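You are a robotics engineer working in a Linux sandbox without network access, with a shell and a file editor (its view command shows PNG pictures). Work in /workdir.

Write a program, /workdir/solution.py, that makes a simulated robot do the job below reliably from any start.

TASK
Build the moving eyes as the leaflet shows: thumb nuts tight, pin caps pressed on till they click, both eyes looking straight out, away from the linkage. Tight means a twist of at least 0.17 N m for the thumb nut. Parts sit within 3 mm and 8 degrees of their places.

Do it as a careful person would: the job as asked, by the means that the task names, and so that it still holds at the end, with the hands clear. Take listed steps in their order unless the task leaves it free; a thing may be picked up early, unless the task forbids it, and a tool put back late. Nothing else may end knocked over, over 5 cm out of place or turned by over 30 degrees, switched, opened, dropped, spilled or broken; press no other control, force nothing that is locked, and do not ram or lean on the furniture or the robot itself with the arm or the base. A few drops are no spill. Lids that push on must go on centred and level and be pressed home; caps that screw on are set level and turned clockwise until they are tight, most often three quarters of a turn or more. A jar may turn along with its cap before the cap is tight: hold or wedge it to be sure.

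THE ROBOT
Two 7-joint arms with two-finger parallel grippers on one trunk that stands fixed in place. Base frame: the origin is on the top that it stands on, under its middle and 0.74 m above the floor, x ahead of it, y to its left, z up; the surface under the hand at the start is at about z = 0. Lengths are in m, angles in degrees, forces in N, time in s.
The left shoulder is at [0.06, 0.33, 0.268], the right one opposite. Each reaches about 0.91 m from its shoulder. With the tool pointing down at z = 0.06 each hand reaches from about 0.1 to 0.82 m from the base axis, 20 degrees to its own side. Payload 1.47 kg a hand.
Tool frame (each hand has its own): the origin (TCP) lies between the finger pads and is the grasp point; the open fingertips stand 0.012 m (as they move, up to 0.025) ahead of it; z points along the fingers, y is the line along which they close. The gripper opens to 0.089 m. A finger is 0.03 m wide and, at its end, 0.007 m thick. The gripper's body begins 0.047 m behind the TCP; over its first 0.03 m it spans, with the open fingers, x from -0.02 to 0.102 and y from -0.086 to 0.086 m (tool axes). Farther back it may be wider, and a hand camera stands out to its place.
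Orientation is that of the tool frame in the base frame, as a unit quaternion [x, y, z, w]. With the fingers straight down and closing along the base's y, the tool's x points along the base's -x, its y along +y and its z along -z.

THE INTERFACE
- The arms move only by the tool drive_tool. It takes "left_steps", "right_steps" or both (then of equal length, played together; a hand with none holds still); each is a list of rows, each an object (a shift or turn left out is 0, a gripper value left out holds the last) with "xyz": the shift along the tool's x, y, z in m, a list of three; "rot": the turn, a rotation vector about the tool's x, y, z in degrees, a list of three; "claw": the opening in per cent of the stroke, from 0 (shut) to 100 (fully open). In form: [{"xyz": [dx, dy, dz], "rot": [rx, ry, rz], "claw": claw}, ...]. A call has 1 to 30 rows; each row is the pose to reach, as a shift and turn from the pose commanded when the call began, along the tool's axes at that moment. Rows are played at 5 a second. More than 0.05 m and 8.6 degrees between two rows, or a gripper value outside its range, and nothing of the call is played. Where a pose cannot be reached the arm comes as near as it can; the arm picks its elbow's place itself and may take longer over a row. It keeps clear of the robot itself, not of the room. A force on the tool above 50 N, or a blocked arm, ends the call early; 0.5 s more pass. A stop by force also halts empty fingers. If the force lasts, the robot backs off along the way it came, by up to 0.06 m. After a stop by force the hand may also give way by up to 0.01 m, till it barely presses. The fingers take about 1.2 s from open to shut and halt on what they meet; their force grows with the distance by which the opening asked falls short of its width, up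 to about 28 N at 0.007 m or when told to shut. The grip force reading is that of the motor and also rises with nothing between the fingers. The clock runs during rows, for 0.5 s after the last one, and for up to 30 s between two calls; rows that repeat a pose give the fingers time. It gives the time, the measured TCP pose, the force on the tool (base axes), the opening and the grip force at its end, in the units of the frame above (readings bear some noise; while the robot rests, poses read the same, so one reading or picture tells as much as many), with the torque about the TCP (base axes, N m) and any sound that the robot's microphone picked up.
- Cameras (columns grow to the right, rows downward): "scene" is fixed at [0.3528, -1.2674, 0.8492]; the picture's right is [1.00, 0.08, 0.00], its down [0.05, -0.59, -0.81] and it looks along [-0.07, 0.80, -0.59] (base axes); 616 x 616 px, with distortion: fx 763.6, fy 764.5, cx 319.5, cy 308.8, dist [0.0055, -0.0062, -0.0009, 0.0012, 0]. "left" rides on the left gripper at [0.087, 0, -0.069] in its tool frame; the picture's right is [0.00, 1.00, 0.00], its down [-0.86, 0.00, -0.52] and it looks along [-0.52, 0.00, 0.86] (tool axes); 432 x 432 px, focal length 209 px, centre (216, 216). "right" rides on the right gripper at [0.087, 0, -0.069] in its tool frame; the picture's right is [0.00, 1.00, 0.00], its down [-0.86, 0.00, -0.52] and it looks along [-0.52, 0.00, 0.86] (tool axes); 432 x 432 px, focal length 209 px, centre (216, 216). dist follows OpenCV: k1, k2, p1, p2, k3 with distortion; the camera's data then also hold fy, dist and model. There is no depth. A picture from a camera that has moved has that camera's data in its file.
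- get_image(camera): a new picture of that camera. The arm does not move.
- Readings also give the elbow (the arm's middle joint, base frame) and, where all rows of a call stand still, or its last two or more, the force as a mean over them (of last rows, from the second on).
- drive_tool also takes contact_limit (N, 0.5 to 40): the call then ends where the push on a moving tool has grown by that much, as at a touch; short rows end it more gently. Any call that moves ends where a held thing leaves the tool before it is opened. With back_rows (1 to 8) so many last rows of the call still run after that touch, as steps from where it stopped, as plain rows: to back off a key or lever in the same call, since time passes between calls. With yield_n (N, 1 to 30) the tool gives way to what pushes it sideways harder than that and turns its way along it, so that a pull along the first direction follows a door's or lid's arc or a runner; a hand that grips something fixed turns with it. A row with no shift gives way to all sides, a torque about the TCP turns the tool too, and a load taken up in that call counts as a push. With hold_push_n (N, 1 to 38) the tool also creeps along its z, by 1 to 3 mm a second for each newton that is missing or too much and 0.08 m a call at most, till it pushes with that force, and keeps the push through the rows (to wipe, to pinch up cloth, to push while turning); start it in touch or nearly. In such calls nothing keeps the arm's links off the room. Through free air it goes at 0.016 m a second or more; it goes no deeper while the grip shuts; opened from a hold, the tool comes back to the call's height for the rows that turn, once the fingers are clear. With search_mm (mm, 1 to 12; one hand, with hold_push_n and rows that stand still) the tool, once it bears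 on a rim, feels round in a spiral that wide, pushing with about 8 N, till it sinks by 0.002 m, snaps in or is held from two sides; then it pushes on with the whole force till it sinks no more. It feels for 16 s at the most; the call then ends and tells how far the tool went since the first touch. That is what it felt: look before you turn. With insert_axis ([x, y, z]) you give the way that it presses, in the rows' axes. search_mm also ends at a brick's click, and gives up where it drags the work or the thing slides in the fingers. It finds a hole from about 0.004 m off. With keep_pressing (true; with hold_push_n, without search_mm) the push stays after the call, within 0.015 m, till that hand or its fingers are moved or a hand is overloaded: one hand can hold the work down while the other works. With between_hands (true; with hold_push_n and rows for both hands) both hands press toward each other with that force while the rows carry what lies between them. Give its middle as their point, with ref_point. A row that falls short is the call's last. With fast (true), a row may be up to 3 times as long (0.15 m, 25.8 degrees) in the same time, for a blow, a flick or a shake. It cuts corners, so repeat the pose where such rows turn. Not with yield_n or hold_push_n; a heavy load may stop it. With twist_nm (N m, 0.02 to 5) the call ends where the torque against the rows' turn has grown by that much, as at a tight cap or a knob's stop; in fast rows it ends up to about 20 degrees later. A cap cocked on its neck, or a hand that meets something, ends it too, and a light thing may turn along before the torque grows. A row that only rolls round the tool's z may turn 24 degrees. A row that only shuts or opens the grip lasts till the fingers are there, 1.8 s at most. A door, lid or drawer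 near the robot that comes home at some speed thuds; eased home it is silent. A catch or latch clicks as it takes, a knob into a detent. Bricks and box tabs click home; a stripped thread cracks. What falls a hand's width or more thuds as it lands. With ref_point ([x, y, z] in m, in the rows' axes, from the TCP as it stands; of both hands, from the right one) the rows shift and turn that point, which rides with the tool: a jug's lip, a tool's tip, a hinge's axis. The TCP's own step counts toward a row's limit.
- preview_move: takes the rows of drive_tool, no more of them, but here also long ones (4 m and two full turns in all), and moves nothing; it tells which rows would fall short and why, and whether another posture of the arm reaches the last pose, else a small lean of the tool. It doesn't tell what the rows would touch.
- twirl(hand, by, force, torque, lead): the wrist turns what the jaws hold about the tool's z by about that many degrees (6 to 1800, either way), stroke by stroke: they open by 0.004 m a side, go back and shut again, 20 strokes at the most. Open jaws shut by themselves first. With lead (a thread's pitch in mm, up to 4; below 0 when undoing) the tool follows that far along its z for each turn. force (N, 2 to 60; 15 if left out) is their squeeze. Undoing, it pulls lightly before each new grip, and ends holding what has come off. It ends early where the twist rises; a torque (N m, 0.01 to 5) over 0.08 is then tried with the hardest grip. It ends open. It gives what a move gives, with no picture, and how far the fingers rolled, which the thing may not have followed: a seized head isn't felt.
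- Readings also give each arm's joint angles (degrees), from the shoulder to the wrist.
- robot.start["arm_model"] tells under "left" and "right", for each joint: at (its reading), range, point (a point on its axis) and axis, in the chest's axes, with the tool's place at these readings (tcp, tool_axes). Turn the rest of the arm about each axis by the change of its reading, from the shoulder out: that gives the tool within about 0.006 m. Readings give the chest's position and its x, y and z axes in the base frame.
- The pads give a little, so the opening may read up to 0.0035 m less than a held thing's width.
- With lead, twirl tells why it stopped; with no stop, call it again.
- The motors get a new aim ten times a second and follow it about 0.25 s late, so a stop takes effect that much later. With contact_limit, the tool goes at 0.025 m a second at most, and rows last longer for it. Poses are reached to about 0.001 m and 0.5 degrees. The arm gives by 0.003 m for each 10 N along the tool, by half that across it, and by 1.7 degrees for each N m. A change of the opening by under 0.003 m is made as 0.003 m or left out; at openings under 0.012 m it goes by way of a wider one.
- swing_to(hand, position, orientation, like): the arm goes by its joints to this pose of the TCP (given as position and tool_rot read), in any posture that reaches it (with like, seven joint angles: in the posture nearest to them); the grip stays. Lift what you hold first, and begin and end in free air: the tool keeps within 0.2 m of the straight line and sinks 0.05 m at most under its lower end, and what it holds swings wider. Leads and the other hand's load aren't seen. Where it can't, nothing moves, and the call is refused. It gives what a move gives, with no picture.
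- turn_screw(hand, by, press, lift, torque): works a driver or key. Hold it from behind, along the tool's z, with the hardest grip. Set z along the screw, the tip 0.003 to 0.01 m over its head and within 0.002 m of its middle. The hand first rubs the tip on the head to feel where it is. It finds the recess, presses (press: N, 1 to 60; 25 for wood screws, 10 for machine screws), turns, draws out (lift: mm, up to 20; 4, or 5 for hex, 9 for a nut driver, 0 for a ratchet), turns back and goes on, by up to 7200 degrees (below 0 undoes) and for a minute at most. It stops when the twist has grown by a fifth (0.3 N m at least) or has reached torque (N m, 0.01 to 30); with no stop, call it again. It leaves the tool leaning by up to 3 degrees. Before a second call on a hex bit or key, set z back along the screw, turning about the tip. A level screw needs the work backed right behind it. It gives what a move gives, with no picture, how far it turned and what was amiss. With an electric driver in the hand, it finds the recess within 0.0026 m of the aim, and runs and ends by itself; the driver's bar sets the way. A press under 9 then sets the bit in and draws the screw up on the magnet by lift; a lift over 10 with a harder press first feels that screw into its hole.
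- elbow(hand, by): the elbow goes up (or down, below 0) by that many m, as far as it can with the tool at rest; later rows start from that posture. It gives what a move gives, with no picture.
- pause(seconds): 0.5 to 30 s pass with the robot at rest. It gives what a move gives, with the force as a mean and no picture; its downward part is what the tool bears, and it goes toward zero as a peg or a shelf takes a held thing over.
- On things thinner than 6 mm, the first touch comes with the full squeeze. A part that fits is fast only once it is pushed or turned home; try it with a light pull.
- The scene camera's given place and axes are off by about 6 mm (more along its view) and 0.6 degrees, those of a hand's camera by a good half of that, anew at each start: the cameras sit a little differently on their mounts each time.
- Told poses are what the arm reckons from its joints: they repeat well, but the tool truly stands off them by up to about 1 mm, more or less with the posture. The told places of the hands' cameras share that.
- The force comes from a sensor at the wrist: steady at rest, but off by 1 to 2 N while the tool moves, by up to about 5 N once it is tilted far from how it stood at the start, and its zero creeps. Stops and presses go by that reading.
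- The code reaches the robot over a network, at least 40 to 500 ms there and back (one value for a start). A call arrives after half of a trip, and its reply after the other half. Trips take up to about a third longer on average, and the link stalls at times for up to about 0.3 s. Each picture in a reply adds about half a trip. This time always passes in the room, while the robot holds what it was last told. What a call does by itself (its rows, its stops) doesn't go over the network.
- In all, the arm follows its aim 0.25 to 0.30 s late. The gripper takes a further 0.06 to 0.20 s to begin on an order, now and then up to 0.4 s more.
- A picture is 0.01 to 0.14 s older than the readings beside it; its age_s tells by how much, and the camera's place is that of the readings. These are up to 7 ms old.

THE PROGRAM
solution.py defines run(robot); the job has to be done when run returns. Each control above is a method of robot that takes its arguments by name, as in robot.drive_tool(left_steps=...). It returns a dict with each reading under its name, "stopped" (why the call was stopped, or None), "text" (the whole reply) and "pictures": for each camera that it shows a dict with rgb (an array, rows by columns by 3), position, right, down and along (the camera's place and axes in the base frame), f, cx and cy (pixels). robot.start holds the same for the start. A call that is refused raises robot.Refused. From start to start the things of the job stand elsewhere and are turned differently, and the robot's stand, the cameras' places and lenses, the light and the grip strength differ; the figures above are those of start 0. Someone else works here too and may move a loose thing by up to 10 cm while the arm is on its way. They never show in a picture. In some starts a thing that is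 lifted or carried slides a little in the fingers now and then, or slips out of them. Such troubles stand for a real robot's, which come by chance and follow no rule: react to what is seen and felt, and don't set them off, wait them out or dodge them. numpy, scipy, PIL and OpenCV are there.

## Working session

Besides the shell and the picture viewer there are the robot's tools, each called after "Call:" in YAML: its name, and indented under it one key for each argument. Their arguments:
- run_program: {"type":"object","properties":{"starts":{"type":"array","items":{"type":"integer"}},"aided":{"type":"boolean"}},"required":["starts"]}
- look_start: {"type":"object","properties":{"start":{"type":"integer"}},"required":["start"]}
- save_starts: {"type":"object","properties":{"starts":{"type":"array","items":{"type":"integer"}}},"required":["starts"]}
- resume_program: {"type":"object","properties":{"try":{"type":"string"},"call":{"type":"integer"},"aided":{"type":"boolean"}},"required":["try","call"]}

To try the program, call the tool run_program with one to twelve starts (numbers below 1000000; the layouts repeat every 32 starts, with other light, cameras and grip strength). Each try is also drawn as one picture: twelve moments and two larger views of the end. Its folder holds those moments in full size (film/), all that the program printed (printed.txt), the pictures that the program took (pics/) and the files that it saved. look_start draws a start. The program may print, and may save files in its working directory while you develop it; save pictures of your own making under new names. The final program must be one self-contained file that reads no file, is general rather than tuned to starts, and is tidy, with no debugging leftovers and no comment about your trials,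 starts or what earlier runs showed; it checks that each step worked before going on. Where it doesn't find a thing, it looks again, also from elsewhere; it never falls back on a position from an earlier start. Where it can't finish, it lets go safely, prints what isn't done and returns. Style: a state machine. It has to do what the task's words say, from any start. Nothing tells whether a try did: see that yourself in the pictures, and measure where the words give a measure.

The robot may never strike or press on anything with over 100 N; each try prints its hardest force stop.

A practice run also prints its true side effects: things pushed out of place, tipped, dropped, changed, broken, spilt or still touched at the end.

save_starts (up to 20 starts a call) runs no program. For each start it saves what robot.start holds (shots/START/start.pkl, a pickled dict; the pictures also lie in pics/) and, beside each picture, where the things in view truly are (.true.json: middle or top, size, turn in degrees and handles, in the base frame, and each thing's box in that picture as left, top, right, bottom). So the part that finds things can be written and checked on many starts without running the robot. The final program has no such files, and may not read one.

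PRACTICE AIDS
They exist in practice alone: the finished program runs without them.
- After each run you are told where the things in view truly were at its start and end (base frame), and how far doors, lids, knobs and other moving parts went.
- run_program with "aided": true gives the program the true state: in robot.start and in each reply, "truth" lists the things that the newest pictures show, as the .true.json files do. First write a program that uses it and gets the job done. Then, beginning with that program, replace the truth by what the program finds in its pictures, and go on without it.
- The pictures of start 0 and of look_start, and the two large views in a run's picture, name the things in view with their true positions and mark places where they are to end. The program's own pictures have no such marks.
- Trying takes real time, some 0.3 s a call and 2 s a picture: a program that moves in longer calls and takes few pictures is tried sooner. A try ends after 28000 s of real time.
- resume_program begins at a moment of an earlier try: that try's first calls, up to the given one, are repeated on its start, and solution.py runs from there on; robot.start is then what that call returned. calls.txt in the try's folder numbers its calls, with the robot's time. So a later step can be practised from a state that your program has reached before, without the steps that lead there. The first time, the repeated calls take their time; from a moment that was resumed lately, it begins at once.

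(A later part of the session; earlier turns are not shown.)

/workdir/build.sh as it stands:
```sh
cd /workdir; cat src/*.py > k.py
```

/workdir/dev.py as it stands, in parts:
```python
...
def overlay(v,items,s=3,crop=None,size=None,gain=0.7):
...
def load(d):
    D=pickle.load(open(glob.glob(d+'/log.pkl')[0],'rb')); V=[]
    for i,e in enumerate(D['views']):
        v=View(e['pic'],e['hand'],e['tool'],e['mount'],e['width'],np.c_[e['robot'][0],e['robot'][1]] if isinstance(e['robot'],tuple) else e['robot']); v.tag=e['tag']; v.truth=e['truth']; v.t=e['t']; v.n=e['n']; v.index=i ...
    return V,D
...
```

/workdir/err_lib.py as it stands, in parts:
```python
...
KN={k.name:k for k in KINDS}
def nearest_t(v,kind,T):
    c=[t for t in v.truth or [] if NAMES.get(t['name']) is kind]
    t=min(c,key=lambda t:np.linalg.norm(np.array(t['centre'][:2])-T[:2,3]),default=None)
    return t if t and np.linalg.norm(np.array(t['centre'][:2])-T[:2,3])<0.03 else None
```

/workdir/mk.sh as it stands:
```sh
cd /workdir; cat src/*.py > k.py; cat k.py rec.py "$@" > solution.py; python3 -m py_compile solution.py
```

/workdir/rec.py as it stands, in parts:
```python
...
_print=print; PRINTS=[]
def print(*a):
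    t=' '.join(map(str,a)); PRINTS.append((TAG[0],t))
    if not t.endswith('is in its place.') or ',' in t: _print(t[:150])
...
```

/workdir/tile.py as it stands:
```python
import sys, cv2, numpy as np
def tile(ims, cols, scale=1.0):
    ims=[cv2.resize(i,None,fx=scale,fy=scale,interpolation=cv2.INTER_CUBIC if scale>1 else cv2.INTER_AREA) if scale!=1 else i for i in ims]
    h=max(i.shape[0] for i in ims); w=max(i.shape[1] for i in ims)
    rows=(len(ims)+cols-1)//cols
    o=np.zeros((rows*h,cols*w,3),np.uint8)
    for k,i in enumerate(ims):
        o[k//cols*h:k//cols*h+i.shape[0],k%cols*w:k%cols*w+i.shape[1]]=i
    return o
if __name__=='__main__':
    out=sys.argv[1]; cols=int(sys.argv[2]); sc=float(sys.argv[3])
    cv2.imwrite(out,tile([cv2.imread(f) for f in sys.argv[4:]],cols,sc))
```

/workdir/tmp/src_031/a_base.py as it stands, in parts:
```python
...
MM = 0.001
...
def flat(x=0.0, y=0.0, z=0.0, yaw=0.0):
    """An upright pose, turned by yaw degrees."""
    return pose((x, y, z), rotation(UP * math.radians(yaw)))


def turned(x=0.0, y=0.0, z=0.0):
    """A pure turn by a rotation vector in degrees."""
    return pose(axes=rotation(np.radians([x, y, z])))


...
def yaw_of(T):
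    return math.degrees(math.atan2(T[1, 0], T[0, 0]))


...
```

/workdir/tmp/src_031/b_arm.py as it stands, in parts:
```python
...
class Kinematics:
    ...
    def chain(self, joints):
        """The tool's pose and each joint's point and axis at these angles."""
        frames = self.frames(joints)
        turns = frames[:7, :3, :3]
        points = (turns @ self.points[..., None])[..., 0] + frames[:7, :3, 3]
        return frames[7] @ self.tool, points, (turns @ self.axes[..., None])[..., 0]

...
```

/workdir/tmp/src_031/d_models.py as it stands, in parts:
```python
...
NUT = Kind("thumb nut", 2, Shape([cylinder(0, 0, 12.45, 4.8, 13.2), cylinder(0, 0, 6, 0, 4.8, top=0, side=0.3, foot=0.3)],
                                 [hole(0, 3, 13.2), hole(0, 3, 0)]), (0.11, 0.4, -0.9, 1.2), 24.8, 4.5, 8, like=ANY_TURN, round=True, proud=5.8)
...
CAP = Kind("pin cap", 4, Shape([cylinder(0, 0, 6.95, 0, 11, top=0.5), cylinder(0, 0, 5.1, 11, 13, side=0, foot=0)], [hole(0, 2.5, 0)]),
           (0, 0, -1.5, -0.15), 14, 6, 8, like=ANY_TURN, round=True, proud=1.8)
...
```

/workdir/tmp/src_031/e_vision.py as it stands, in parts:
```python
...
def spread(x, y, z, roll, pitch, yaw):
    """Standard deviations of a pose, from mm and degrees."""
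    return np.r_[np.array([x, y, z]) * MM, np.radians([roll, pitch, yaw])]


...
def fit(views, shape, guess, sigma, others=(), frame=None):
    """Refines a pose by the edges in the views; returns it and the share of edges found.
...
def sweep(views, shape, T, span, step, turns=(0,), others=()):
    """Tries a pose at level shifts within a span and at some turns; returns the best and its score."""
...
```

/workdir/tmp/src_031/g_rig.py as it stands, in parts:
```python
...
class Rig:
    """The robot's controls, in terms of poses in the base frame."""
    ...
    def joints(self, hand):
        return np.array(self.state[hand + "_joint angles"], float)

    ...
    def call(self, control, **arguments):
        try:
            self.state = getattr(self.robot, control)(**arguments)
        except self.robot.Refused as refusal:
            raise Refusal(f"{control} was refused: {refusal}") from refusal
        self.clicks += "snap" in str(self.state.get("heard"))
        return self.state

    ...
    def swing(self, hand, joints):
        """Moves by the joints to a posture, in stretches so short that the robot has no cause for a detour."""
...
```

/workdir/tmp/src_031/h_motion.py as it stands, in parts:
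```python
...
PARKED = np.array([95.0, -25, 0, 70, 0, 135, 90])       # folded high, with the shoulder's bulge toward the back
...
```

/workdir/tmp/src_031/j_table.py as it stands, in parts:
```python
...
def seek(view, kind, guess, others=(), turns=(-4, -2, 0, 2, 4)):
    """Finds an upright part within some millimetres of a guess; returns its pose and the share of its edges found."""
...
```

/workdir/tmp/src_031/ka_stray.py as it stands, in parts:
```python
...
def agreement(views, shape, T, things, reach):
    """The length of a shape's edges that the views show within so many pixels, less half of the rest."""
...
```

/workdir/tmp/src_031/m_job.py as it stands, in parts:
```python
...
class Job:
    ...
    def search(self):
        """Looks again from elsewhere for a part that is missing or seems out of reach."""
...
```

```bash
cd /workdir && cat ev.py dev.py err_lib.py; python3 ev.py 031_start48 '3:' | cut -c1-200 | tail -70
```

```text
import sys,re,pickle,glob
import numpy as np
d='runs/'+sys.argv[1]; pat=sys.argv[2] if len(sys.argv)>2 else '.'; full=len(sys.argv)>3
D=pickle.load(open(d+'/log.pkl','rb')); t=0;v0=0
for e in D['events']:
    if re.search(pat,e['tag']):
        m=e['snap'] and e['snap']['move']
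        x=f" {m['hand'][0]} turn{m['turn']} lean{m['lean']} hold{m['hold']} st{m['seat_turn']} sc{m['score']:.2f} {m['pose'][:2,3].round(3)} {'' if m['spot'] is None else m['spot'][:2,3].round(2)}" if m and 'choose' in e['tag'] else ''
        print(f"{e['tag']} n{e['n0']}-{e['n']} v{v0}-{e['views']} real{e['real']:.0f} cpu{e['cpu']:.0f} dt{e['t']-t:.0f}{x}",e['out'] if not e['out'].startswith('State') else '')
        if full:
            for c in D['calls']:
                if e['n0']<c[0]<=e['n'] and c[1] not in('get_image','preview_move'):
                    h='left' if 'left_steps' in c[2] or c[2].get('hand')=='left' else 'right'; r=c[3]
                    print('   ',c[0],c[1][:5],h[0],{k:(len(v) if 'steps' in k else v) for k,v in c[2].items() if k!='hand'},np.array(r[h+'_position']).round(4),'F',r[h+'_ft_force'],'w',r[h+'_grip_width'],r['stopped'] or '',r.get('heard',''))
    t=e['t']; v0=e['views']
from k import *
import pickle,time
from tile import tile
np.set_printoptions(precision=3,suppress=True,linewidth=200)
MOUNT0=pose((0.0867,0,-0.0694),np.array([[0,1,0],unit([-0.856,0,-0.517]),unit([-0.517,0,0.856])]).T)
def mkview(e,mount=MOUNT0,src='tool'):
    p=e['pic']; C=pose(p['position'],Rotation.from_matrix(np.array([p['right'],p['down'],p['along']]).T).as_matrix())
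    T=C@inverse(MOUNT0)
    if src=='tool': T[:3,3]=e['tools'][e['hand']][:3,3]
    return View(p,T,mount,e['widths'][e['hand']])
def overlay(v,items,s=3,crop=None,size=None,gain=0.7):
    im=(255*(v.rgb[...,::-1]/230.).clip(0,1)**gain).astype(np.uint8)
    pts=[]
    for k,(shape,T) in enumerate(items):
        sm=visible_edges(v,shape,T,items[:k]+items[k+1:]); pts.append(v.project(carry(T,sm[:,:3])))
    if crop=='auto':
        P=v.project(carry(items[0][1],items[0][0].corners)); c=(P.min(0)+P.max(0))/2; r=(P.max(0)-P.min(0)).max()/2*1.15+5
        size=size or 300; s=size/2/r; o=c-r; W=H=size
    else: o=np.array([-.5,-.5]); W=int(432*s); H=int(360*s)
    im=cv2.warpAffine(im,np.array([[s,0,-s*o[0]],[0,s,-s*o[1]]]),(W,H),flags=cv2.INTER_CUBIC)
    for k,P in enumerate(pts):
        for p in (P-o)*s: cv2.circle(im,(int(p[0]*8),int(p[1]*8)),8,[(0,255,0),(255,0,255),(255,255,0)][min(k,2)],-1,cv2.LINE_AA,3)
    return im
def bundle(groups,builder,params,free,fitmount=True,psig=2.0,its=(6,5,4,3,3,2,2,2,1.5,1.5,1.5,1.5),tsig=None,vsig=None):
    """groups: list of [views,T]; each has own pose. Shared mount per call."""
    P=dict(params); P0=dict(params); G=len(groups); nf=len(free)
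    tsig=spread(10,10,2,0.3,0.3,10) if tsig is None else tsig
    T0=[g[1].copy() for g in groups]
    for reach in its:
        sh=builder(**P); shs=[builder(**{**P,k:P[k]+1e-3}) for k in free]
        n=nf+6+6*G; A=np.zeros((n,n)); b=np.zeros(n); stats=[]
        for gi,g in enumerate(groups):
            for v in g[0]:
                T=g[1]; eye=carry(inverse(T),v.eye); S=sh.samples(eye); idx=np.flatnonzero(sh.facing(S,eye))
                idx=idx[v.unhidden(carry(T,S[idx,:3]),g[2] if len(g)>2 else ())]; idx=idx[~sh.hides(eye,S[idx,:3],-0.12e-3)]
                if not len(idx): continue
                r,Js,Jc,w,c=match_edges(v,S[idx],T,reach)
                J=np.zeros((len(r),n))
                for j,s2 in enumerate(shs):
                    S2=s2.samples(eye)
                    if len(S2)==len(S): J[:,j]=((S2[idx,:3]-S[idx,:3])*Js[:,:3]).sum(1)/1e-3
                if fitmount: J[:,nf:nf+6]=Jc
                J[:,nf+6+6*gi:nf+12+6*gi]=Js
                ww=w*c*robust(r,reach); A+=(J.T*ww)@J; b+=(J.T*ww)@r; stats.append((np.sqrt((w*c*r*r).sum()/(w*c).sum()),(w*c*np.exp(-(r/1.2)**2)).sum()/w.sum()))
            sl=slice(nf+6+6*gi,nf+12+6*gi); A[sl,sl]+=np.diag(1/tsig**2); b[sl]-=step_between(T0[gi],g[1])/tsig**2
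        A[:nf,:nf]+=np.eye(nf)/psig**2; b[:nf]-=np.array([P[k]-P0[k] for k in free])/psig**2
        A[nf:nf+6,nf:nf+6]+=np.diag(1/spread(3,3,3,1,1,1)**2)
        d=np.linalg.solve(A,b)
        for j,k in enumerate(free): P[k]+=d[j]
        for gi,g in enumerate(groups):
            g[1]=g[1]@nudge(d[nf+6+6*gi:nf+12+6*gi])
            for v in g[0]: v.mount=v.mount@nudge(d[nf:nf+6])
    sd=np.sqrt(np.diag(np.linalg.inv(A)))
    print(' '.join(f'{k}={P[k]:.2f}({sd[j]:.2f})' for j,k in enumerate(free))); print('rms,support',np.mean(stats,0))
    return P
def tri(obs):
    A=np.zeros((3,3));b=np.zeros(3)
    for v,p in obs:
        d=unit(v.rays(np.array(p,float))); M=np.eye(3)-np.outer(d,d); A+=M; b+=M@v.eye
    return np.linalg.solve(A,b)
import glob
def load(d):
    D=pickle.load(open(glob.glob(d+'/log.pkl')[0],'rb')); V=[]
    for i,e in enumerate(D['views']):
        v=View(e['pic'],e['hand'],e['tool'],e['mount'],e['width'],np.c_[e['robot'][0],e['robot'][1]] if isinstance(e['robot'],tuple) else e['robot']); v.tag=e['tag']; v.truth=e['truth']; v.t=e['t']; v.n=e['n']; v.index=i; V.append(v)
    return V,D
NAMES={'gear motor':MOTOR,'motor strap':STRAP,'thumb nut':NUT,'white spacer':SPACER,'blue eye lever':LEVER,'orange crank wheel':CRANK,'red tie bar':TIE,'green link':LINK,'pin cap':CAP,'eyeball':EYE}
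def tpose(t):
    return flat(t['centre'][0],t['centre'][1],t['foot_top_z'][0],t['yaw']-90*(t['name'] in('eyeball','orange crank wheel')))
def all_truth(V):
    T=[]
    for v in V:
        for t in v.truth or []:
            if not any(u['name']==t['name'] and np.hypot(u['centre'][0]-t['centre'][0],u['centre'][1]-t['centre'][1])<0.003 for u in T): T.append(t)
    return T
SURVEYS=sorted(glob.glob('runs/014_*'))+['runs/012_start0','runs/012_start15']
from dev import *
KN={k.name:k for k in KINDS}
def nearest_t(v,kind,T):
    c=[t for t in v.truth or [] if NAMES.get(t['name']) is kind]
    t=min(c,key=lambda t:np.linalg.norm(np.array(t['centre'][:2])-T[:2,3]),default=None)
    return t if t and np.linalg.norm(np.array(t['centre'][:2])-T[:2,3])<0.03 else None
3:choose n332-332 v74-74 real0 cpu0 dt0 r turn165 lean0 hold0 st270 sc1.00 [ 0.52  -0.231] [ 0.52 -0.23] 
3:inspect n332-344 v74-77 real15 cpu1 dt17 
3:choose n344-344 v77-77 real12 cpu12 dt0 r turn195 lean0 hold0 st270 sc0.19 [ 0.519 -0.229]  
3:approach n344-350 v77-78 real18 cpu0 dt23 
3:grasp n350-355 v78-79 real8 cpu0 dt9 
3:carry n355-359 v79-79 real11 cpu0 dt9 NoWay('the right hand has no way to [ 0.248 -0.406  0.098]')
3:recover n359-360 v79-79 real2 cpu0 dt1 
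3:set_down n360-368 v79-80 real17 cpu0 dt16 
3:choose n368-368 v80-80 real0 cpu0 dt0 r turn195 lean0 hold0 st270 sc1.00 [ 0.52  -0.229] [ 0.52 -0.51] 
3:inspect n368-382 v80-83 real18 cpu2 dt21 
3:choose n382-382 v83-83 real8 cpu8 dt0 r turn120 lean0 hold0 st285 sc0.14 [ 0.52  -0.509]  
3:approach n382-388 v83-84 real13 cpu0 dt19 
3:grasp n388-393 v84-85 real8 cpu0 dt9 
3:carry n393-397 v85-85 real15 cpu1 dt10 NoWay('the right hand has no way to [ 0.286 -0.382  0.097]')
3:recover n397-398 v85-85 real2 cpu1 dt1 
3:set_down n398-406 v85-86 real19 cpu0 dt15 
3:choose n406-406 v86-86 real0 cpu0 dt0 r turn120 lean0 hold0 st285 sc1.00 [ 0.52 -0.51] [ 0.52 -0.53] 
3:inspect n406-420 v86-89 real18 cpu1 dt20 
3:choose n420-420 v89-89 real9 cpu8 dt0 r turn210 lean0 hold0 st285 sc0.08 [ 0.52 -0.53]  
3:approach n420-426 v89-90 real11 cpu0 dt17 
3:grasp n426-431 v90-91 real8 cpu0 dt9 
3:carry n431-435 v91-91 real16 cpu0 dt10 NoWay('the right hand has no way to [ 0.261 -0.356  0.138]')
3:recover n435-436 v91-91 real2 cpu0 dt2 
3:set_down n436-444 v91-92 real18 cpu0 dt15 
3:choose n444-444 v92-92 real0 cpu0 dt0 r turn210 lean0 hold0 st285 sc1.00 [ 0.521 -0.53 ] [ 0.52 -0.51] 
3:inspect n444-458 v92-95 real17 cpu1 dt21 
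3:choose n458-458 v95-95 real8 cpu8 dt0 r turn255 lean0 hold0 st180 sc0.08 [ 0.521 -0.51 ]  
3:approach n458-464 v95-96 real13 cpu0 dt19 
3:grasp n464-469 v96-97 real7 cpu0 dt9 
3:carry n469-473 v97-97 real13 cpu1 dt9 NoWay('the right hand has no way to [ 0.239 -0.396  0.138]')
3:recover n473-474 v97-97 real2 cpu0 dt1 
3:set_down n474-475 v97-97 real3 cpu0 dt2 Trouble('the part slipped out of the right hand')
3:recover n475-477 v97-98 real2 cpu0 dt1 
3:choose n477-477 v98-98 real0 cpu0 dt0 r turn255 lean0 hold0 st180 sc1.00 [ 0.521 -0.51 ] [ 0.48 -0.51] 
3:hunt n477-491 v98-101 real18 cpu3 dt19 
3:choose n491-491 v101-101 real0 cpu0 dt0 r turn255 lean0 hold0 st180 sc1.00 [ 0.521 -0.51 ] [ 0.48 -0.51] 
3:inspect n491-503 v101-104 real15 cpu1 dt18 
3:choose n503-503 v104-104 real8 cpu8 dt0 r turn210 lean0 hold0 st255 sc0.08 [ 0.584 -0.425]  
3:approach n503-509 v104-105 real13 cpu0 dt20 Trouble('the thumb nut is not where it was')
3:recover n509-511 v105-106 real2 cpu0 dt2 
3:choose n511-511 v106-106 real4 cpu4 dt0 r turn255 lean0 hold0 st240 sc0.08 [ 0.526 -0.575]  
3:approach n511-515 v106-107 real10 cpu0 dt14 
3:grasp n515-521 v107-108 real8 cpu0 dt11 
3:carry n521-524 v108-108 real9 cpu0 dt9 NoWay('the right hand has no way to [ 0.262 -0.409  0.097]')
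3:recover n524-525 v108-108 real2 cpu0 dt1 
3:set_down n525-533 v108-109 real14 cpu0 dt15 
3:choose n533-533 v109-109 real0 cpu0 dt0 r turn255 lean0 hold0 st240 sc1.00 [ 0.523 -0.578] [ 0.5  -0.53] 
3:inspect n533-546 v109-112 real16 cpu1 dt21 
3:choose n546-546 v112-112 real8 cpu8 dt0 r turn165 lean0 hold0 st210 sc0.06 [ 0.499 -0.533]  
3:approach n546-552 v112-113 real11 cpu0 dt18 
3:grasp n552-557 v113-114 real7 cpu0 dt9 
3:carry n557-561 v114-114 real11 cpu0 dt9 NoWay('the right hand has no way to [ 0.236 -0.371  0.138]')
3:recover n561-562 v114-114 real2 cpu0 dt1 
3:set_down n562-570 v114-115 real14 cpu0 dt14 
3:choose n570-570 v115-115 real0 cpu0 dt0 r turn165 lean0 hold0 st210 sc1.00 [ 0.501 -0.532] [ 0.5  -0.49] 
3:inspect n570-583 v115-118 real14 cpu1 dt19 
3:choose n583-583 v118-118 real8 cpu8 dt0 r turn225 lean0 hold0 st150 sc0.07 [ 0.499 -0.489]  
3:approach n583-589 v118-119 real11 cpu0 dt19 
3:grasp n589-594 v119-120 real7 cpu0 dt9 
3:carry n594-602 v120-121 real12 cpu0 dt10 
3:aim n602-605 v121-122 real4 cpu0 dt4 
3:insert n605-607 v122-122 real24 cpu0 dt12 
3:run_down n607-637 v122-132 real184 cpu1 dt108 Trouble('the nut is not on its stud')
3:recover n637-639 v132-133 real2 cpu0 dt2 
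3:choose n639-639 v133-133 real0 cpu0 dt0 r turn225 lean0 hold0 st150 sc0.07 [ 0.499 -0.486]  
3:hunt n639-657 v133-136 real20 cpu5 dt24 
3:resume n657-663 v136-137 real8 cpu1 dt14 
3:run_down n663-663 v137-137 real0 cpu0 dt0 
3:release n663-665 v137-137 real2 cpu0 dt3 
3:verify n665-666 v137-138 real1 cpu0 dt0 
```

```bash
cd /workdir && cat > d61.py <<'EOF'
from err_lib import *
import sys,re
def flipped(kind,T): return T@flat(z=kind.height)@turned(x=180)
rows=[]
for d in sorted(sum([glob.glob(f'runs/{p}') for p in sys.argv[1:]],[])):
    try: V,D=load(d)
    except Exception as e: continue
    for v,e in zip(V,D['views']):
        if not re.search('approach|grasp',v.tag): continue
        m=e['before']['move']; kind=KN[m['kind']]
        if kind not in (NUT,CAP): continue
        t=nearest_t(v,kind,m['pose'])
        T,s=seek(v,kind,m['pose'])
        sig=spread(2,2,0.01,0.01,0.01,0.01)
        U,_=sweep([v],kind.shape,flipped(kind,T),7.5*MM,MM)
        U,s2=fit([v],kind.shape,U,sig)
        a=agreement([v],kind.shape,T,[],1.5); b=agreement([v],kind.shape,U,[],1.5)
        rows.append((d[5:],v.index,v.tag,kind.name,t and round(t.get('tilt',0)),round(s,2),round(s2,2),round(a,1),round(b,1)))
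import pickle; pickle.dump(rows,open('tmp/flip.pkl','wb'))
for kn in ('thumb nut','pin cap'):
  for tg in ('approach','grasp'):
    R=[r for r in rows if r[3]==kn and tg in r[2]]
    up=[r for r in R if r[4] is not None and r[4]<20]
    x=np.array([r[6]-r[5] for r in up]); print(kn,tg,len(up),'s',np.percentile([r[5] for r in up],[0,5,50]),'flip-up',np.percentile(x,[50,90,97,100]), 'agree',np.percentile([r[8]-r[7] for r in up],[50,90,97,100]))
    for r in R:
        if r[4] is None or r[4]>=20 or r[6]>r[5]: print('   ',r)
EOF
sh build.sh; time python3 d61.py '031_*' '028_*'
```

```text
thumb nut approach 68 s [0.63 0.69 0.84] flip-up [-0.14  -0.067 -0.04  -0.02 ] agree [-11.35   -5.53   -3.409  -1.9  ]
    ('031_start48', 104, '3:approach', 'thumb nut', None, np.float64(0.37), np.float64(0.39), np.float64(3.1), np.float64(4.0))
    ('031_start48', 106, '3:approach', 'thumb nut', 180, np.float64(0.71), np.float64(0.8), np.float64(26.9), np.float64(30.9))
    ('031_start48', 112, '3:approach', 'thumb nut', 180, np.float64(0.76), np.float64(0.83), np.float64(29.8), np.float64(32.7))
    ('031_start48', 118, '3:approach', 'thumb nut', 180, np.float64(0.76), np.float64(0.85), np.float64(29.7), np.float64(33.8))
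thumb nut grasp 65 s [0.62  0.672 0.78 ] flip-up [-0.33  -0.26  -0.218 -0.2  ] agree [-33.7   -26.74  -22.052 -19.6  ]
    ('028_start20', 60, '3:grasp', 'thumb nut', None, np.float64(0.38), np.float64(0.28), np.float64(5.0), np.float64(-4.4))
    ('031_start48', 63, '3:grasp', 'thumb nut', None, np.float64(0.22), np.float64(0.2), np.float64(-8.4), np.float64(-12.0))
    ('031_start48', 107, '3:grasp', 'thumb nut', 180, np.float64(0.5), np.float64(0.71), np.float64(17.7), np.float64(36.8))
    ('031_start48', 113, '3:grasp', 'thumb nut', 180, np.float64(0.54), np.float64(0.66), np.float64(21.1), np.float64(31.7))
    ('031_start48', 119, '3:grasp', 'thumb nut', 180, np.float64(0.52), np.float64(0.64), np.float64(19.4), np.float64(29.1))
    ('031_start49', 32, '2:grasp', 'thumb nut', None, np.float64(0.36), np.float64(0.33), np.float64(3.1), np.float64(0.1))
pin cap approach 35 s [0.59  0.614 0.76 ] flip-up [-0.16  -0.088 -0.07  -0.03 ] agree [-9.    -5.22  -4.804 -3.2  ]
    ('028_start0', 118, '11:approach', 'pin cap', None, np.float64(0.77), np.float64(0.64), np.float64(19.0), np.float64(11.3))
    ('028_start0', 128, '13:approach', 'pin cap', None, np.float64(0.75), np.float64(0.66), np.float64(18.1), np.float64(11.8))
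    ('028_start20', 136, '11:approach', 'pin cap', None, np.float64(0.65), np.float64(0.59), np.float64(14.4), np.float64(10.0))
    ('028_start20', 151, '14:approach', 'pin cap', None, np.float64(0.69), np.float64(0.63), np.float64(15.2), np.float64(10.7))
    ('028_start20', 157, '14:approach', 'pin cap', None, np.float64(0.61), np.float64(0.5), np.float64(12.8), np.float64(6.5))
    ('028_start22', 176, '12:approach', 'pin cap', None, np.float64(0.65), np.float64(0.53), np.float64(13.6), np.float64(7.1))
    ('028_start28', 111, '12:approach', 'pin cap', None, np.float64(0.73), np.float64(0.64), np.float64(17.4), np.float64(11.3))
    ('028_start31', 105, '11:approach', 'pin cap', None, np.float64(0.65), np.float64(0.58), np.float64(14.0), np.float64(9.0))
    ('028_start31', 115, '13:approach', 'pin cap', None, np.float64(0.78), np.float64(0.63), np.float64(18.8), np.float64(10.2))
    ('028_start5', 109, '11:approach', 'pin cap', None, np.float64(0.71), np.float64(0.67), np.float64(16.1), np.float64(12.0))
    ('028_start5', 124, '14:approach', 'pin cap', None, np.float64(0.7), np.float64(0.66), np.float64(15.7), np.float64(11.7))
    ('031_start34', 112, '11:approach', 'pin cap', None, np.float64(0.78), np.float64(0.64), np.float64(19.3), np.float64(10.9))
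    ('031_start34', 117, '12:approach', 'pin cap', None, np.float64(0.82), np.float64(0.68), np.float64(21.3), np.float64(12.7))
    ('031_start47', 113, '11:approach', 'pin cap', None, np.float64(0.84), np.float64(0.7), np.float64(22.0), np.float64(13.4))
    ('031_start47', 119, '12:approach', 'pin cap', None, np.float64(0.74), np.float64(0.67), np.float64(17.6), np.float64(12.0))
    ('031_start49', 123, '11:approach', 'pin cap', None, np.float64(0.72), np.float64(0.65), np.float64(17.2), np.float64(11.8))
    ('031_start49', 128, '12:approach', 'pin cap', None, np.float64(0.64), np.float64(0.54), np.float64(13.5), np.float64(7.5))
    ('031_start50', 107, '11:approach', 'pin cap', None, np.float64(0.73), np.float64(0.66), np.float64(17.4), np.float64(11.9))
    ('031_start50', 110, '11:approach', 'pin cap', None, np.float64(0.83), np.float64(0.72), np.float64(21.3), np.float64(14.0))
    ('031_start50', 120, '13:approach', 'pin cap', None, np.float64(0.74), np.float64(0.58), np.float64(17.6), np.float64(9.2))
    ('031_start52', 130, '13:approach', 'pin cap', None, np.float64(0.58), np.float64(0.53), np.float64(10.9), np.float64(7.3))
    ('031_start58', 124, '13:approach', 'pin cap', None, np.float64(0.79), np.float64(0.7), np.float64(19.3), np.float64(14.7))
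    ('031_start58', 130, '14:approach', 'pin cap', None, np.float64(0.8), np.float64(0.69), np.float64(19.8), np.float64(14.0))
    ('031_start59', 104, '11:approach', 'pin cap', None, np.float64(0.84), np.float64(0.67), np.float64(21.9), np.float64(12.3))
    ('031_start59', 119, '14:approach', 'pin cap', None, np.float64(0.79), np.float64(0.67), np.float64(19.6), np.float64(12.2))
    ('031_start60', 114, '12:approach', 'pin cap', None, np.float64(0.77), np.float64(0.66), np.float64(18.5), np.float64(11.8))
    ('031_start60', 119, '13:approach', 'pin cap', None, np.float64(0.82), np.float64(0.66), np.float64(20.8), np.float64(11.8))
    ('031_start61', 105, '11:approach', 'pin cap', None, np.float64(0.78), np.float64(0.59), np.float64(19.1), np.float64(9.5))
    ('031_start61', 120, '14:approach', 'pin cap', None, np.float64(0.8), np.float64(0.7), np.float64(18.8), np.float64(14.3))
pin cap grasp 35 s [0.53  0.667 0.76 ] flip-up [-0.18  -0.094 -0.08  -0.05 ] agree [-13.     -7.24   -6.804  -5.1  ]
    ('028_start0', 119, '11:grasp', 'pin cap', None, np.float64(0.72), np.float64(0.55), np.float64(26.0), np.float64(12.6))
    ('028_start0', 129, '13:grasp', 'pin cap', None, np.float64(0.77), np.float64(0.65), np.float64(28.5), np.float64(17.9))
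    ('028_start20', 137, '11:grasp', 'pin cap', None, np.float64(0.63), np.float64(0.55), np.float64(20.0), np.float64(13.3))
    ('028_start20', 152, '14:grasp', 'pin cap', None, np.float64(0.69), np.float64(0.53), np.float64(22.7), np.float64(11.2))
    ('028_start20', 158, '14:grasp', 'pin cap', None, np.float64(0.61), np.float64(0.53), np.float64(18.4), np.float64(12.1))
    ('028_start22', 177, '12:grasp', 'pin cap', None, np.float64(0.63), np.float64(0.56), np.float64(18.4), np.float64(12.2))
    ('028_start28', 112, '12:grasp', 'pin cap', None, np.float64(0.75), np.float64(0.65), np.float64(26.4), np.float64(18.6))
    ('028_start31', 106, '11:grasp', 'pin cap', None, np.float64(0.67), np.float64(0.57), np.float64(21.9), np.float64(13.4))
    ('028_start31', 116, '13:grasp', 'pin cap', None, np.float64(0.78), np.float64(0.62), np.float64(28.0), np.float64(15.5))
    ('028_start5', 110, '11:grasp', 'pin cap', None, np.float64(0.77), np.float64(0.69), np.float64(27.5), np.float64(19.0))
    ('028_start5', 125, '14:grasp', 'pin cap', None, np.float64(0.78), np.float64(0.59), np.float64(28.3), np.float64(14.0))
    ('031_start34', 113, '11:grasp', 'pin cap', None, np.float64(0.79), np.float64(0.65), np.float64(29.9), np.float64(17.6))
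    ('031_start34', 118, '12:grasp', 'pin cap', None, np.float64(0.69), np.float64(0.57), np.float64(23.2), np.float64(13.5))
    ('031_start47', 114, '11:grasp', 'pin cap', None, np.float64(0.82), np.float64(0.66), np.float64(29.1), np.float64(20.3))
    ('031_start47', 120, '12:grasp', 'pin cap', None, np.float64(0.76), np.float64(0.59), np.float64(27.3), np.float64(14.0))
    ('031_start49', 124, '11:grasp', 'pin cap', None, np.float64(0.82), np.float64(0.74), np.float64(30.5), np.float64(23.5))
    ('031_start49', 129, '12:grasp', 'pin cap', None, np.float64(0.57), np.float64(0.46), np.float64(15.4), np.float64(7.3))
    ('031_start50', 108, '11:grasp', 'pin cap', None, np.float64(0.25), np.float64(0.17), np.float64(-4.6), np.float64(-8.9))
    ('031_start50', 111, '11:grasp', 'pin cap', None, np.float64(0.83), np.float64(0.73), np.float64(32.5), np.float64(22.0))
    ('031_start50', 121, '13:grasp', 'pin cap', None, np.float64(0.81), np.float64(0.64), np.float64(31.4), np.float64(17.0))
    ('031_start52', 131, '13:grasp', 'pin cap', None, np.float64(0.53), np.float64(0.45), np.float64(13.3), np.float64(6.7))
    ('031_start58', 125, '13:grasp', 'pin cap', None, np.float64(0.83), np.float64(0.63), np.float64(29.4), np.float64(18.6))
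    ('031_start58', 131, '14:grasp', 'pin cap', None, np.float64(0.85), np.float64(0.66), np.float64(30.4), np.float64(21.3))
    ('031_start59', 105, '11:grasp', 'pin cap', None, np.float64(0.72), np.float64(0.6), np.float64(25.2), np.float64(14.8))
    ('031_start59', 120, '14:grasp', 'pin cap', None, np.float64(0.8), np.float64(0.67), np.float64(29.4), np.float64(18.5))
    ('031_start60', 115, '12:grasp', 'pin cap', None, np.float64(0.77), np.float64(0.66), np.float64(27.6), np.float64(18.0))
    ('031_start60', 120, '13:grasp', 'pin cap', None, np.float64(0.79), np.float64(0.63), np.float64(28.2), np.float64(16.1))
    ('031_start61', 106, '11:grasp', 'pin cap', None, np.float64(0.76), np.float64(0.65), np.float64(26.7), np.float64(18.1))
    ('031_start61', 121, '14:grasp', 'pin cap', None, np.float64(0.83), np.float64(0.66), np.float64(27.6), np.float64(20.1))
real	0m24.524s
user	0m21.630s
sys	0m2.570s
```

```bash
cd /workdir && cat > d62.py <<'EOF'
from err_lib import *
V,D=load('runs/031_start48')
ims=[]
for v,e in zip(V,D['views']):
    if v.tag=='1:approach' or v.index in (104,):
        m=e['before']['move']; kind=KN[m['kind']]
        t=nearest_t(v,kind,m['pose'])
        T,s=seek(v,kind,m['pose'])
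        print(v.index,v.tag,v.hand,m['lean'],m['pose'][:2,3],yaw_of(m['pose']),t and (t['centre'],t['yaw']),T[:2,3],yaw_of(T),round(s,2))
        ims.append(overlay(v,[(kind.shape,T)],crop='auto',size=400))
cv2.imwrite('tmp/a.png',tile(ims,3))
EOF
python3 d62.py; python3 ev.py 031_start48 '^1:' | cut -c1-150 | head -40
```

```text
27 1:approach right -22 [ 0.622 -0.254] 45.66209270865706 ([0.621, -0.252, 0.004], -134.0) [ 0.622 -0.252] 45.19388649326294 0.65
30 1:approach right -22 [ 0.622 -0.253] 45.704578536900875 ([0.621, -0.252, 0.004], -134.0) [ 0.621 -0.252] 44.942013760709436 0.63
33 1:approach right -22 [ 0.622 -0.252] 45.69165715919864 ([0.621, -0.252, 0.004], -134.0) [ 0.621 -0.252] 45.53606900901924 0.64
36 1:approach right -22 [ 0.622 -0.252] 45.72096426941444 ([0.621, -0.252, 0.004], -134.0) [ 0.622 -0.252] 45.09871261918088 0.63
39 1:approach right -22 [ 0.622 -0.253] 45.60116229695558 ([0.621, -0.252, 0.004], -134.0) [ 0.621 -0.252] 46.20731886091249 0.64
104 3:approach right 0 [ 0.584 -0.425] 118.19578766062634 None [ 0.587 -0.426] 118.19578744806408 0.37
1:choose n116-116 v27-27 real0 cpu0 dt0 r turn0 lean-22 hold0 st180 sc0.59 [ 0.622 -0.254]  
1:approach n116-121 v27-28 real6 cpu0 dt8 Trouble('the motor strap is not where it was')
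1:recover n121-123 v28-29 real2 cpu0 dt2 
1:choose n123-123 v29-29 real0 cpu0 dt0 
1:search n123-128 v29-30 real6 cpu0 dt9 
1:choose n128-128 v30-30 real0 cpu0 dt0 r turn0 lean-22 hold0 st180 sc0.59 [ 0.622 -0.253]  
1:approach n128-134 v30-31 real7 cpu0 dt10 Trouble('the motor strap is not where it was')
1:recover n134-136 v31-32 real2 cpu0 dt2 
1:choose n136-136 v32-32 real0 cpu0 dt0 
1:search n136-141 v32-33 real6 cpu0 dt10 
1:choose n141-141 v33-33 real0 cpu0 dt0 r turn0 lean-22 hold0 st180 sc0.59 [ 0.622 -0.252]  
1:approach n141-147 v33-34 real6 cpu0 dt11 Trouble('the motor strap is not where it was')
1:recover n147-149 v34-35 real2 cpu0 dt2 
1:choose n149-149 v35-35 real0 cpu0 dt0 
1:search n149-154 v35-36 real5 cpu0 dt8 
1:choose n154-154 v36-36 real0 cpu0 dt0 r turn0 lean-22 hold0 st180 sc0.59 [ 0.622 -0.252]  
1:approach n154-160 v36-37 real5 cpu0 dt8 Trouble('the motor strap is not where it was')
1:recover n160-162 v37-38 real1 cpu0 dt2 
1:choose n162-162 v38-38 real0 cpu0 dt0 
1:search n162-167 v38-39 real6 cpu0 dt9 
1:choose n167-167 v39-39 real0 cpu0 dt0 r turn0 lean-22 hold0 st180 sc0.59 [ 0.622 -0.253]  
1:approach n167-172 v39-40 real5 cpu0 dt9 
1:grasp n172-177 v40-41 real6 cpu0 dt9 
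1:carry n177-181 v41-42 real5 cpu0 dt5 
1:aim n181-184 v42-43 real4 cpu0 dt4 
1:insert n184-188 v43-43 real12 cpu0 dt14 
1:release n188-190 v43-43 real2 cpu0 dt3 
1:verify n190-191 v43-44 real1 cpu0 dt0 
```

View /workdir/tmp/a.png

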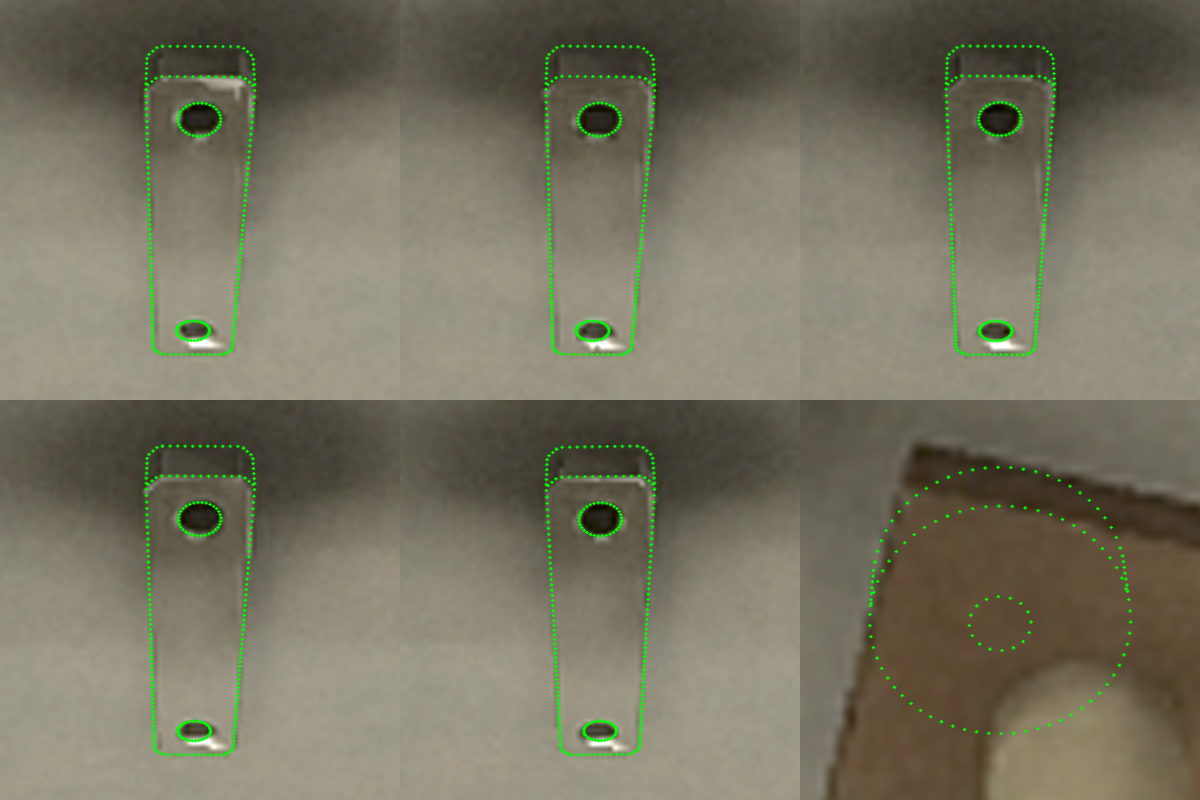

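```bash
cd /workdir && cat > d63.py <<'EOF'
import pickle,sys,numpy as np
np.set_printoptions(precision=1,suppress=True,linewidth=200)
D=pickle.load(open(f'runs/{sys.argv[1]}/log.pkl','rb'))
for a,b in eval(sys.argv[2]):
  print('--')
  for c in D['calls']:
    if a<=c[0]<=b and c[1] not in('get_image',):
        h='left' if 'left_steps' in c[2] or c[2].get('hand')=='left' else 'right'; r=c[3]
        if c[1]=='preview_move': print(c[0],'preview',r['text'][:150]); continue
        print(c[0],c[1][:5],h[0],len(c[2].get(h+'_steps',[])),'like',np.array(c[2]['like']) if 'like' in c[2] else '','->',np.array(r[h+'_joint angles']),np.array(r[h+'_position'])*1000,r['stopped'] or '')
EOF
python3 d63.py 031_start48 '[(355,359),(393,397),(431,435),(521,524),(594,602)]'; python3 - <<'EOF'
import pickle
D=pickle.load(open('/workdir/runs/031_start48/log.pkl','rb'))
print(D['start']['arm_model']['right']['range'])
EOF
grep -n -i refus runs/031_start48/calls.txt | head -5; sed -n 355,365p runs/031_start48/calls.txt | cut -c1-250
```

```text
--
355 drive r 4 like  -> [  10.1   10.4    2.   126.2    0.    43.6 -153.5] [ 520.9 -229.9  104.6] 
356 swing r 0 like [  12.    18.7    0.   115.3    0.    46.  -153.7] -> [  10.1   18.8    2.   115.2   -1.    46.  -152.8] [ 569.1 -221.6   99.9] 
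357 swing r 0 like [  29.9   19.   -29.4  124.5  -39.5   24.  -120.9] -> [  27.8   18.6  -27.2  124.3  -40.9   24.5 -120.1] [ 612.7 -358.2  106. ] 
358 swing r 0 like [ 49.8  19.1 -60.8 133.7 -78.    2.1 -89.1] -> [ 47.3  18.  -58.3 133.4 -80.6   3.  -87.5] [ 583.6 -396.2  114.9] 
359 drive r 12 like  -> [  48.5  -13.6  -67.3  155.1  -79.9   13.1 -106.2] [ 454.8 -399.2   95. ] 
--
393 drive r 3 like  -> [ -20.3   14.2   -1.1  120.9    0.4   45.  -107.2] [ 520.8 -510.2  104.2] 
394 swing r 0 like [-17.2  18.7   0.  115.3   0.   46.  -31. ] -> [-16.3  18.8  -1.  115.2   0.4  46.1 -31.2] [ 556.9 -483.8   99.8] 
395 swing r 0 like [  8.8  18.4 -27.8 123.  -38.5  24.1 -12.1] -> [  8.   18.3 -27.  122.9 -39.   24.3 -11.8] [ 582.8 -542.4  118.2] 
396 swing r 0 like [ 33.9  18.  -54.5 130.9 -77.3   2.1   7. ] -> [ 32.5  17.4 -52.9 130.9 -78.    2.8   7.3] [ 585.3 -480.4  127.3] 
397 drive r 12 like  -> [ 34.1  -3.2 -53.1 153.  -66.1   1.4 -32.9] [ 480.9 -399.3   99.3] 
--
431 drive r 3 like  -> [-20.   15.5  -3.6 119.1   1.3  45.5 156.9] [ 521.2 -530.1  104.5] 
432 drive r 1 like  -> [-19.8  13.5  -3.8 118.1   1.2  48.5 157.1] [ 521.4 -529.7  124.3] 
433 swing r 0 like [ 12.4  16.8 -35.8 126.1 -37.7  23.6 107. ] -> [ 12.4  16.8 -35.8 126.1 -37.4  23.7 106.6] [ 551.6 -577.3  122.6] 
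434 swing r 0 like [ 44.6  20.1 -67.7 134.1 -76.5  -1.3  56.8] -> [ 44.2  20.  -67.3 134.1 -76.9  -1.2  57.1] [ 565.3 -492.7  127.8] 
435 drive r 12 like  -> [ 52.9 -25.7 -68.4 155.4 -79.2  23.  -46.3] [ 458.9 -385.3  116.3] 
--
521 drive r 4 like  -> [-23.6  19.1  -4.8 113.8   2.1  47.1 158.7] [ 523.1 -577.9  104.8] 
522 swing r 0 like [  3.5  18.9 -33.  122.8 -37.2  25.  105.5] -> [  3.7  18.9 -33.1 122.8 -37.3  25.2 105.7] [ 534.  -636.1  123.6] 
523 swing r 0 like [ 30.6  18.8 -61.2 131.9 -76.5   2.8  52.4] -> [ 30.1  18.4 -60.5 131.7 -77.8   3.5  53.5] [ 545.5 -573.5  132.5] 
524 drive r 12 like  -> [ 37.6  -9.4 -65.8 153.2 -75.7   8.  -52.5] [ 454.8 -466.4  102.3] 
--
594 drive r 4 like  -> [-17.4   9.4  -2.4 127.4   0.5  43.3 -82.9] [ 498.3 -487.9  105.1] 
595 drive r 1 like  -> [-17.4   7.3  -2.4 126.5   0.4  46.3 -82.8] [ 498.3 -487.5  124. ] 
596 swing r 0 like [ 14.1  12.8 -36.3 133.3 -38.5  21.8 -44.5] -> [ 13.   12.6 -35.2 133.4 -39.7  21.7 -43.5] [ 520.7 -548.5  102.5] 
597 swing r 0 like [ 45.7  18.3 -70.1 140.2 -77.4  -2.7  -6.2] -> [ 45.2  17.9 -69.6 140.  -78.7  -2.3  -5. ] [ 522.1 -490.1   99.6] 
598 swing r 0 like [  77.2   23.9 -104.   147.  -116.3  -27.2   32.1] -> [  76.2   25.6 -103.8  147.6 -113.4  -28.9   29.3] [ 419.2 -403.5   99.6] 
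599 swing r 0 like [ 108.7   29.4 -137.8  153.9 -155.2  -51.8   70.4] -> [ 102.6   32.7 -134.5  154.6 -151.2  -53.5   64.3] [ 236.3 -371.1  137.8] 
600 preview every row is in reach
601 drive r 4 like  -> [  99.1   25.9 -127.8  157.1 -149.9  -44.    65.3] [ 237.6 -371.6   97.6] 
[[-175.0, 175.0], [-116.0, 118.0], [-175.0, 175.0], [-3.0, 181.0], [-175.0, 175.0], [-95.0, 178.0], [-175.0, 175.0]]
355 718.3 s drive_tool
356 720.1 s swing_to
357 721.9 s swing_to
358 723.6 s swing_to
359 727.1 s drive_tool
360 728.5 s drive_tool
361 731.2 s swing_to
362 733.3 s swing_to
363 733.5 s preview_move
364 734.9 s drive_tool
365 740.5 s drive_tool
```

```bash
cd /workdir && cat > e13.py <<'EOF'

def run(robot):
    rig=Rig(robot); arm=rig.arms['right']; 
    np.set_printoptions(precision=1,suppress=True,linewidth=200)
    def go(like,hand='right'):
        like=np.array(like,float); T=rig.arms[hand].chain(like)[0]
        try:
            r=rig.call("swing_to", hand=hand, position=T[:3, 3].tolist(), like=like.tolist(), orientation=Rotation.from_matrix(T[:3, :3]).as_quat().tolist())
            _print('ok',like,'->',rig.joints(hand),T[:3,3]*1000,r['stopped'],round(r['t'],1)); return True
        except Refusal as e:
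            _print('REF',like,T[:3,3]*1000,str(e)[:400]); return False
    rig.swing('left',PARKED)
    A=np.array([12,10,0,110,0,60,-153.7])
    rig.swing('right',A)
    go([12,18.7,0,115.3,0,46,-153.7]); go([29.9,19,-29.4,124.5,-39.5,24,-120.9]); go([49.8,19.1,-60.8,133.7,-78,2.1,-89.1])
    S=np.array([49.8,19.1,-60.8,133.7,-78,2.1,-89.1]); d=S-np.array([29.9,19,-29.4,124.5,-39.5,24,-120.9])
    for f in (1,0.5,0.25,1.5,2):
        if go(S+f*d): go(S)
    go(S-0.5*d)
    for f in (0.5,1,1.5,2):
        if go(S+f*d): go(S-0.5*d)
EOF
sh mk.sh e13.py
```

```text
(no output)
```

Call:
run_program:
  starts: [48]
  aided: true

```text
start 48: the program ran to its end; ended at 52 s after 26 calls; force stops 0; side effects: none; picture: runs/032_start48/film.png
truly, at the start (base frame, m): eye drive plate middle [0.272, -0.274, 0.024], turned -134.0 degrees; white spacer middle [0.099, 0.108, 0.009], turned -140.0 degrees; blue eye lever middle [0.274, -0.081, 0.013], turned 19.0 degrees; eyeball middle [0.169, -0.009, 0.017], turned 13.0 degrees; white spacer middle [0.28, 0.129, 0.009], turned -92.0 degrees; blue eye lever middle [0.249, 0.176, 0.013], turned 29.0 degrees; eyeball middle [0.231, 0.037, 0.017], turned 126.0 degrees; gear motor middle [0.372, -0.45, 0.017], turned -153.0 degrees; motor strap middle [0.621, -0.252, 0.004], turned -134.0 degrees; orange crank wheel middle [0.443, -0.106, 0.014], turned 7.0 degrees; red tie bar middle [0.17, -0.137, 0.012], turned 120.0 degrees; green link middle [0.359, -0.023, 0.004], turned -133.0 degrees; thumb nut middle [0.52, -0.25, 0.007], turned 94.0 degrees; thumb nut middle [0.34, -0.134, 0.007], turned -2.0 degrees; pin cap middle [0.217, -0.047, 0.007], turned 104.0 degrees; pin cap middle [0.36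, 0.208, 0.007], turned -145.0 degrees
truly, at the end (base frame, m): eye drive plate middle [0.272, -0.274, 0.024], turned -134.0 degrees; white spacer middle [0.099, 0.108, 0.009], turned -140.0 degrees; blue eye lever middle [0.274, -0.081, 0.013], turned 19.0 degrees; eyeball middle [0.169, -0.009, 0.017], turned 13.0 degrees; white spacer middle [0.28, 0.129, 0.009], turned -92.0 degrees; blue eye lever middle [0.249, 0.176, 0.013], turned 29.0 degrees; eyeball middle [0.231, 0.037, 0.017], turned 126.0 degrees; gear motor middle [0.372, -0.45, 0.017], turned -153.0 degrees; motor strap middle [0.621, -0.252, 0.004], turned -134.0 degrees; orange crank wheel middle [0.443, -0.106, 0.014], turned 7.0 degrees; red tie bar middle [0.17, -0.137, 0.012], turned 120.0 degrees; green link middle [0.359, -0.023, 0.004], turned -133.0 degrees; thumb nut middle [0.52, -0.25, 0.007], turned 94.0 degrees; thumb nut middle [0.34, -0.134, 0.007], turned -2.0 degrees; pin cap middle [0.217, -0.047, 0.007], turned 104.0 degrees; pin cap middle [0.36, 0.208, 0.007], turned -145.0 degrees
18.7  -92.3  143.  -117.2  -19.1  -56.8] [ 455.5 -400.7   95.3] None 16.1
ok [ 49.8  19.1 -60.8 133.7 -78.    2.1 -89.1] -> [ 47.4  18.1 -58.2 133.5 -79.5   3.1 -88.3] [ 584.3 -395.6  115.5] None 17.8
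ok [ 59.8  19.2 -76.5 138.3 -97.2  -8.8 -73.2] -> [ 59.5  18.4 -75.9 138.3 -97.7  -8.  -72.8] [ 532.3 -398.8  106.6] None 19.2
ok [ 49.8  19.1 -60.8 133.7 -78.    2.1 -89.1] -> [ 47.5  17.9 -58.1 133.5 -78.5   3.4 -89.3] [ 584.3 -395.6  115.5] None 20.6
ok [ 54.8  19.1 -68.6 136.  -87.6  -3.4 -81.1] -> [ 52.8  17.5 -66.2 135.9 -89.5  -1.5 -79.9] [ 561.6 -397.6  111.8] None 21.7
ok [ 49.8  19.1 -60.8 133.7 -78.    2.1 -89.1] -> [ 50.1  19.3 -61.3 133.7 -78.3   1.6 -88.7] [ 584.3 -395.6  115.5] None 22.9
ok [  79.6   19.3 -107.9  147.5 -135.8  -30.7  -41.4] -> [  79.1   20.2 -108.   147.9 -134.   -31.3  -43.3] [ 358.7 -403.1   90.1] None 25.0
ok [ 49.8  19.1 -60.8 133.7 -78.    2.1 -89.1] -> [ 47.5  17.8 -58.  133.6 -77.8   3.7 -89.9] [ 584.3 -395.6  115.5] None 27.1
ok [  89.6   19.3 -123.6  152.1 -155.   -41.7  -25.5] -> [  86.3   21.6 -121.8  152.7 -151.7  -42.7  -29.7] [ 250.3 -406.2   98. ] None 29.5
ok [ 49.8  19.1 -60.8 133.7 -78.    2.1 -89.1] -> [ 47.4  18.1 -58.2 133.4 -79.7   3.  -88.4] [ 584.3 -395.6  115.5] None 31.9
ok [  39.8   19.1  -45.1  129.1  -58.8   13.  -105. ] -> [  40.3   19.1  -45.4  129.2  -57.7   13.1 -105.8] [ 610.3 -385.3  115.5] None 33.3
ok [ 59.8  19.2 -76.5 138.3 -97.2  -8.8 -73.2] -> [ 60.2  18.5 -76.8 138.8 -95.9  -8.3 -75. ] [ 532.3 -398.8  106.6] None 35.1
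ok [  39.8   19.1  -45.1  129.1  -58.8   13.  -105. ] -> [  37.8   18.6  -42.9  128.8  -59.9   13.7 -104.6] [ 610.3 -385.3  115.5] None 36.8
ok [  69.7   19.2  -92.2  142.9 -116.5  -19.8  -57.3] -> [  69.7   19.3  -92.5  143.1 -115.8  -20.1  -58.3] [ 455.5 -400.7   95.3] None 38.9
ok [  39.8   19.1  -45.1  129.1  -58.8   13.  -105. ] -> [  37.2   18.4  -42.3  128.8  -60.2   13.9 -104.1] [ 610.3 -385.3  115.5] None 41.0
ok [  79.6   19.3 -107.9  147.5 -135.8  -30.7  -41.4] -> [  79.1   20.2 -108.1  148.1 -133.6  -31.3  -43.9] [ 358.7 -403.1   90.1] None 43.5
ok [  39.8   19.1  -45.1  129.1  -58.8   13.  -105. ] -> [  38.1   18.6  -43.3  128.9  -60.9   13.6 -103.6] [ 610.3 -385.3  115.5] None 46.0
ok [  89.6   19.3 -123.6  152.1 -155.   -41.7  -25.5] -> [  85.8   22.  -121.7  152.8 -151.3  -42.7  -30.3] [ 250.3 -406.2   98. ] None 48.7
ok [  39.8   19.1  -45.1  129.1  -58.8   13.  -105. ] -> [  37.6   18.5  -42.7  128.8  -60.6   13.9 -103.5] [ 610.3 -385.3  115.5] None 51.5
```

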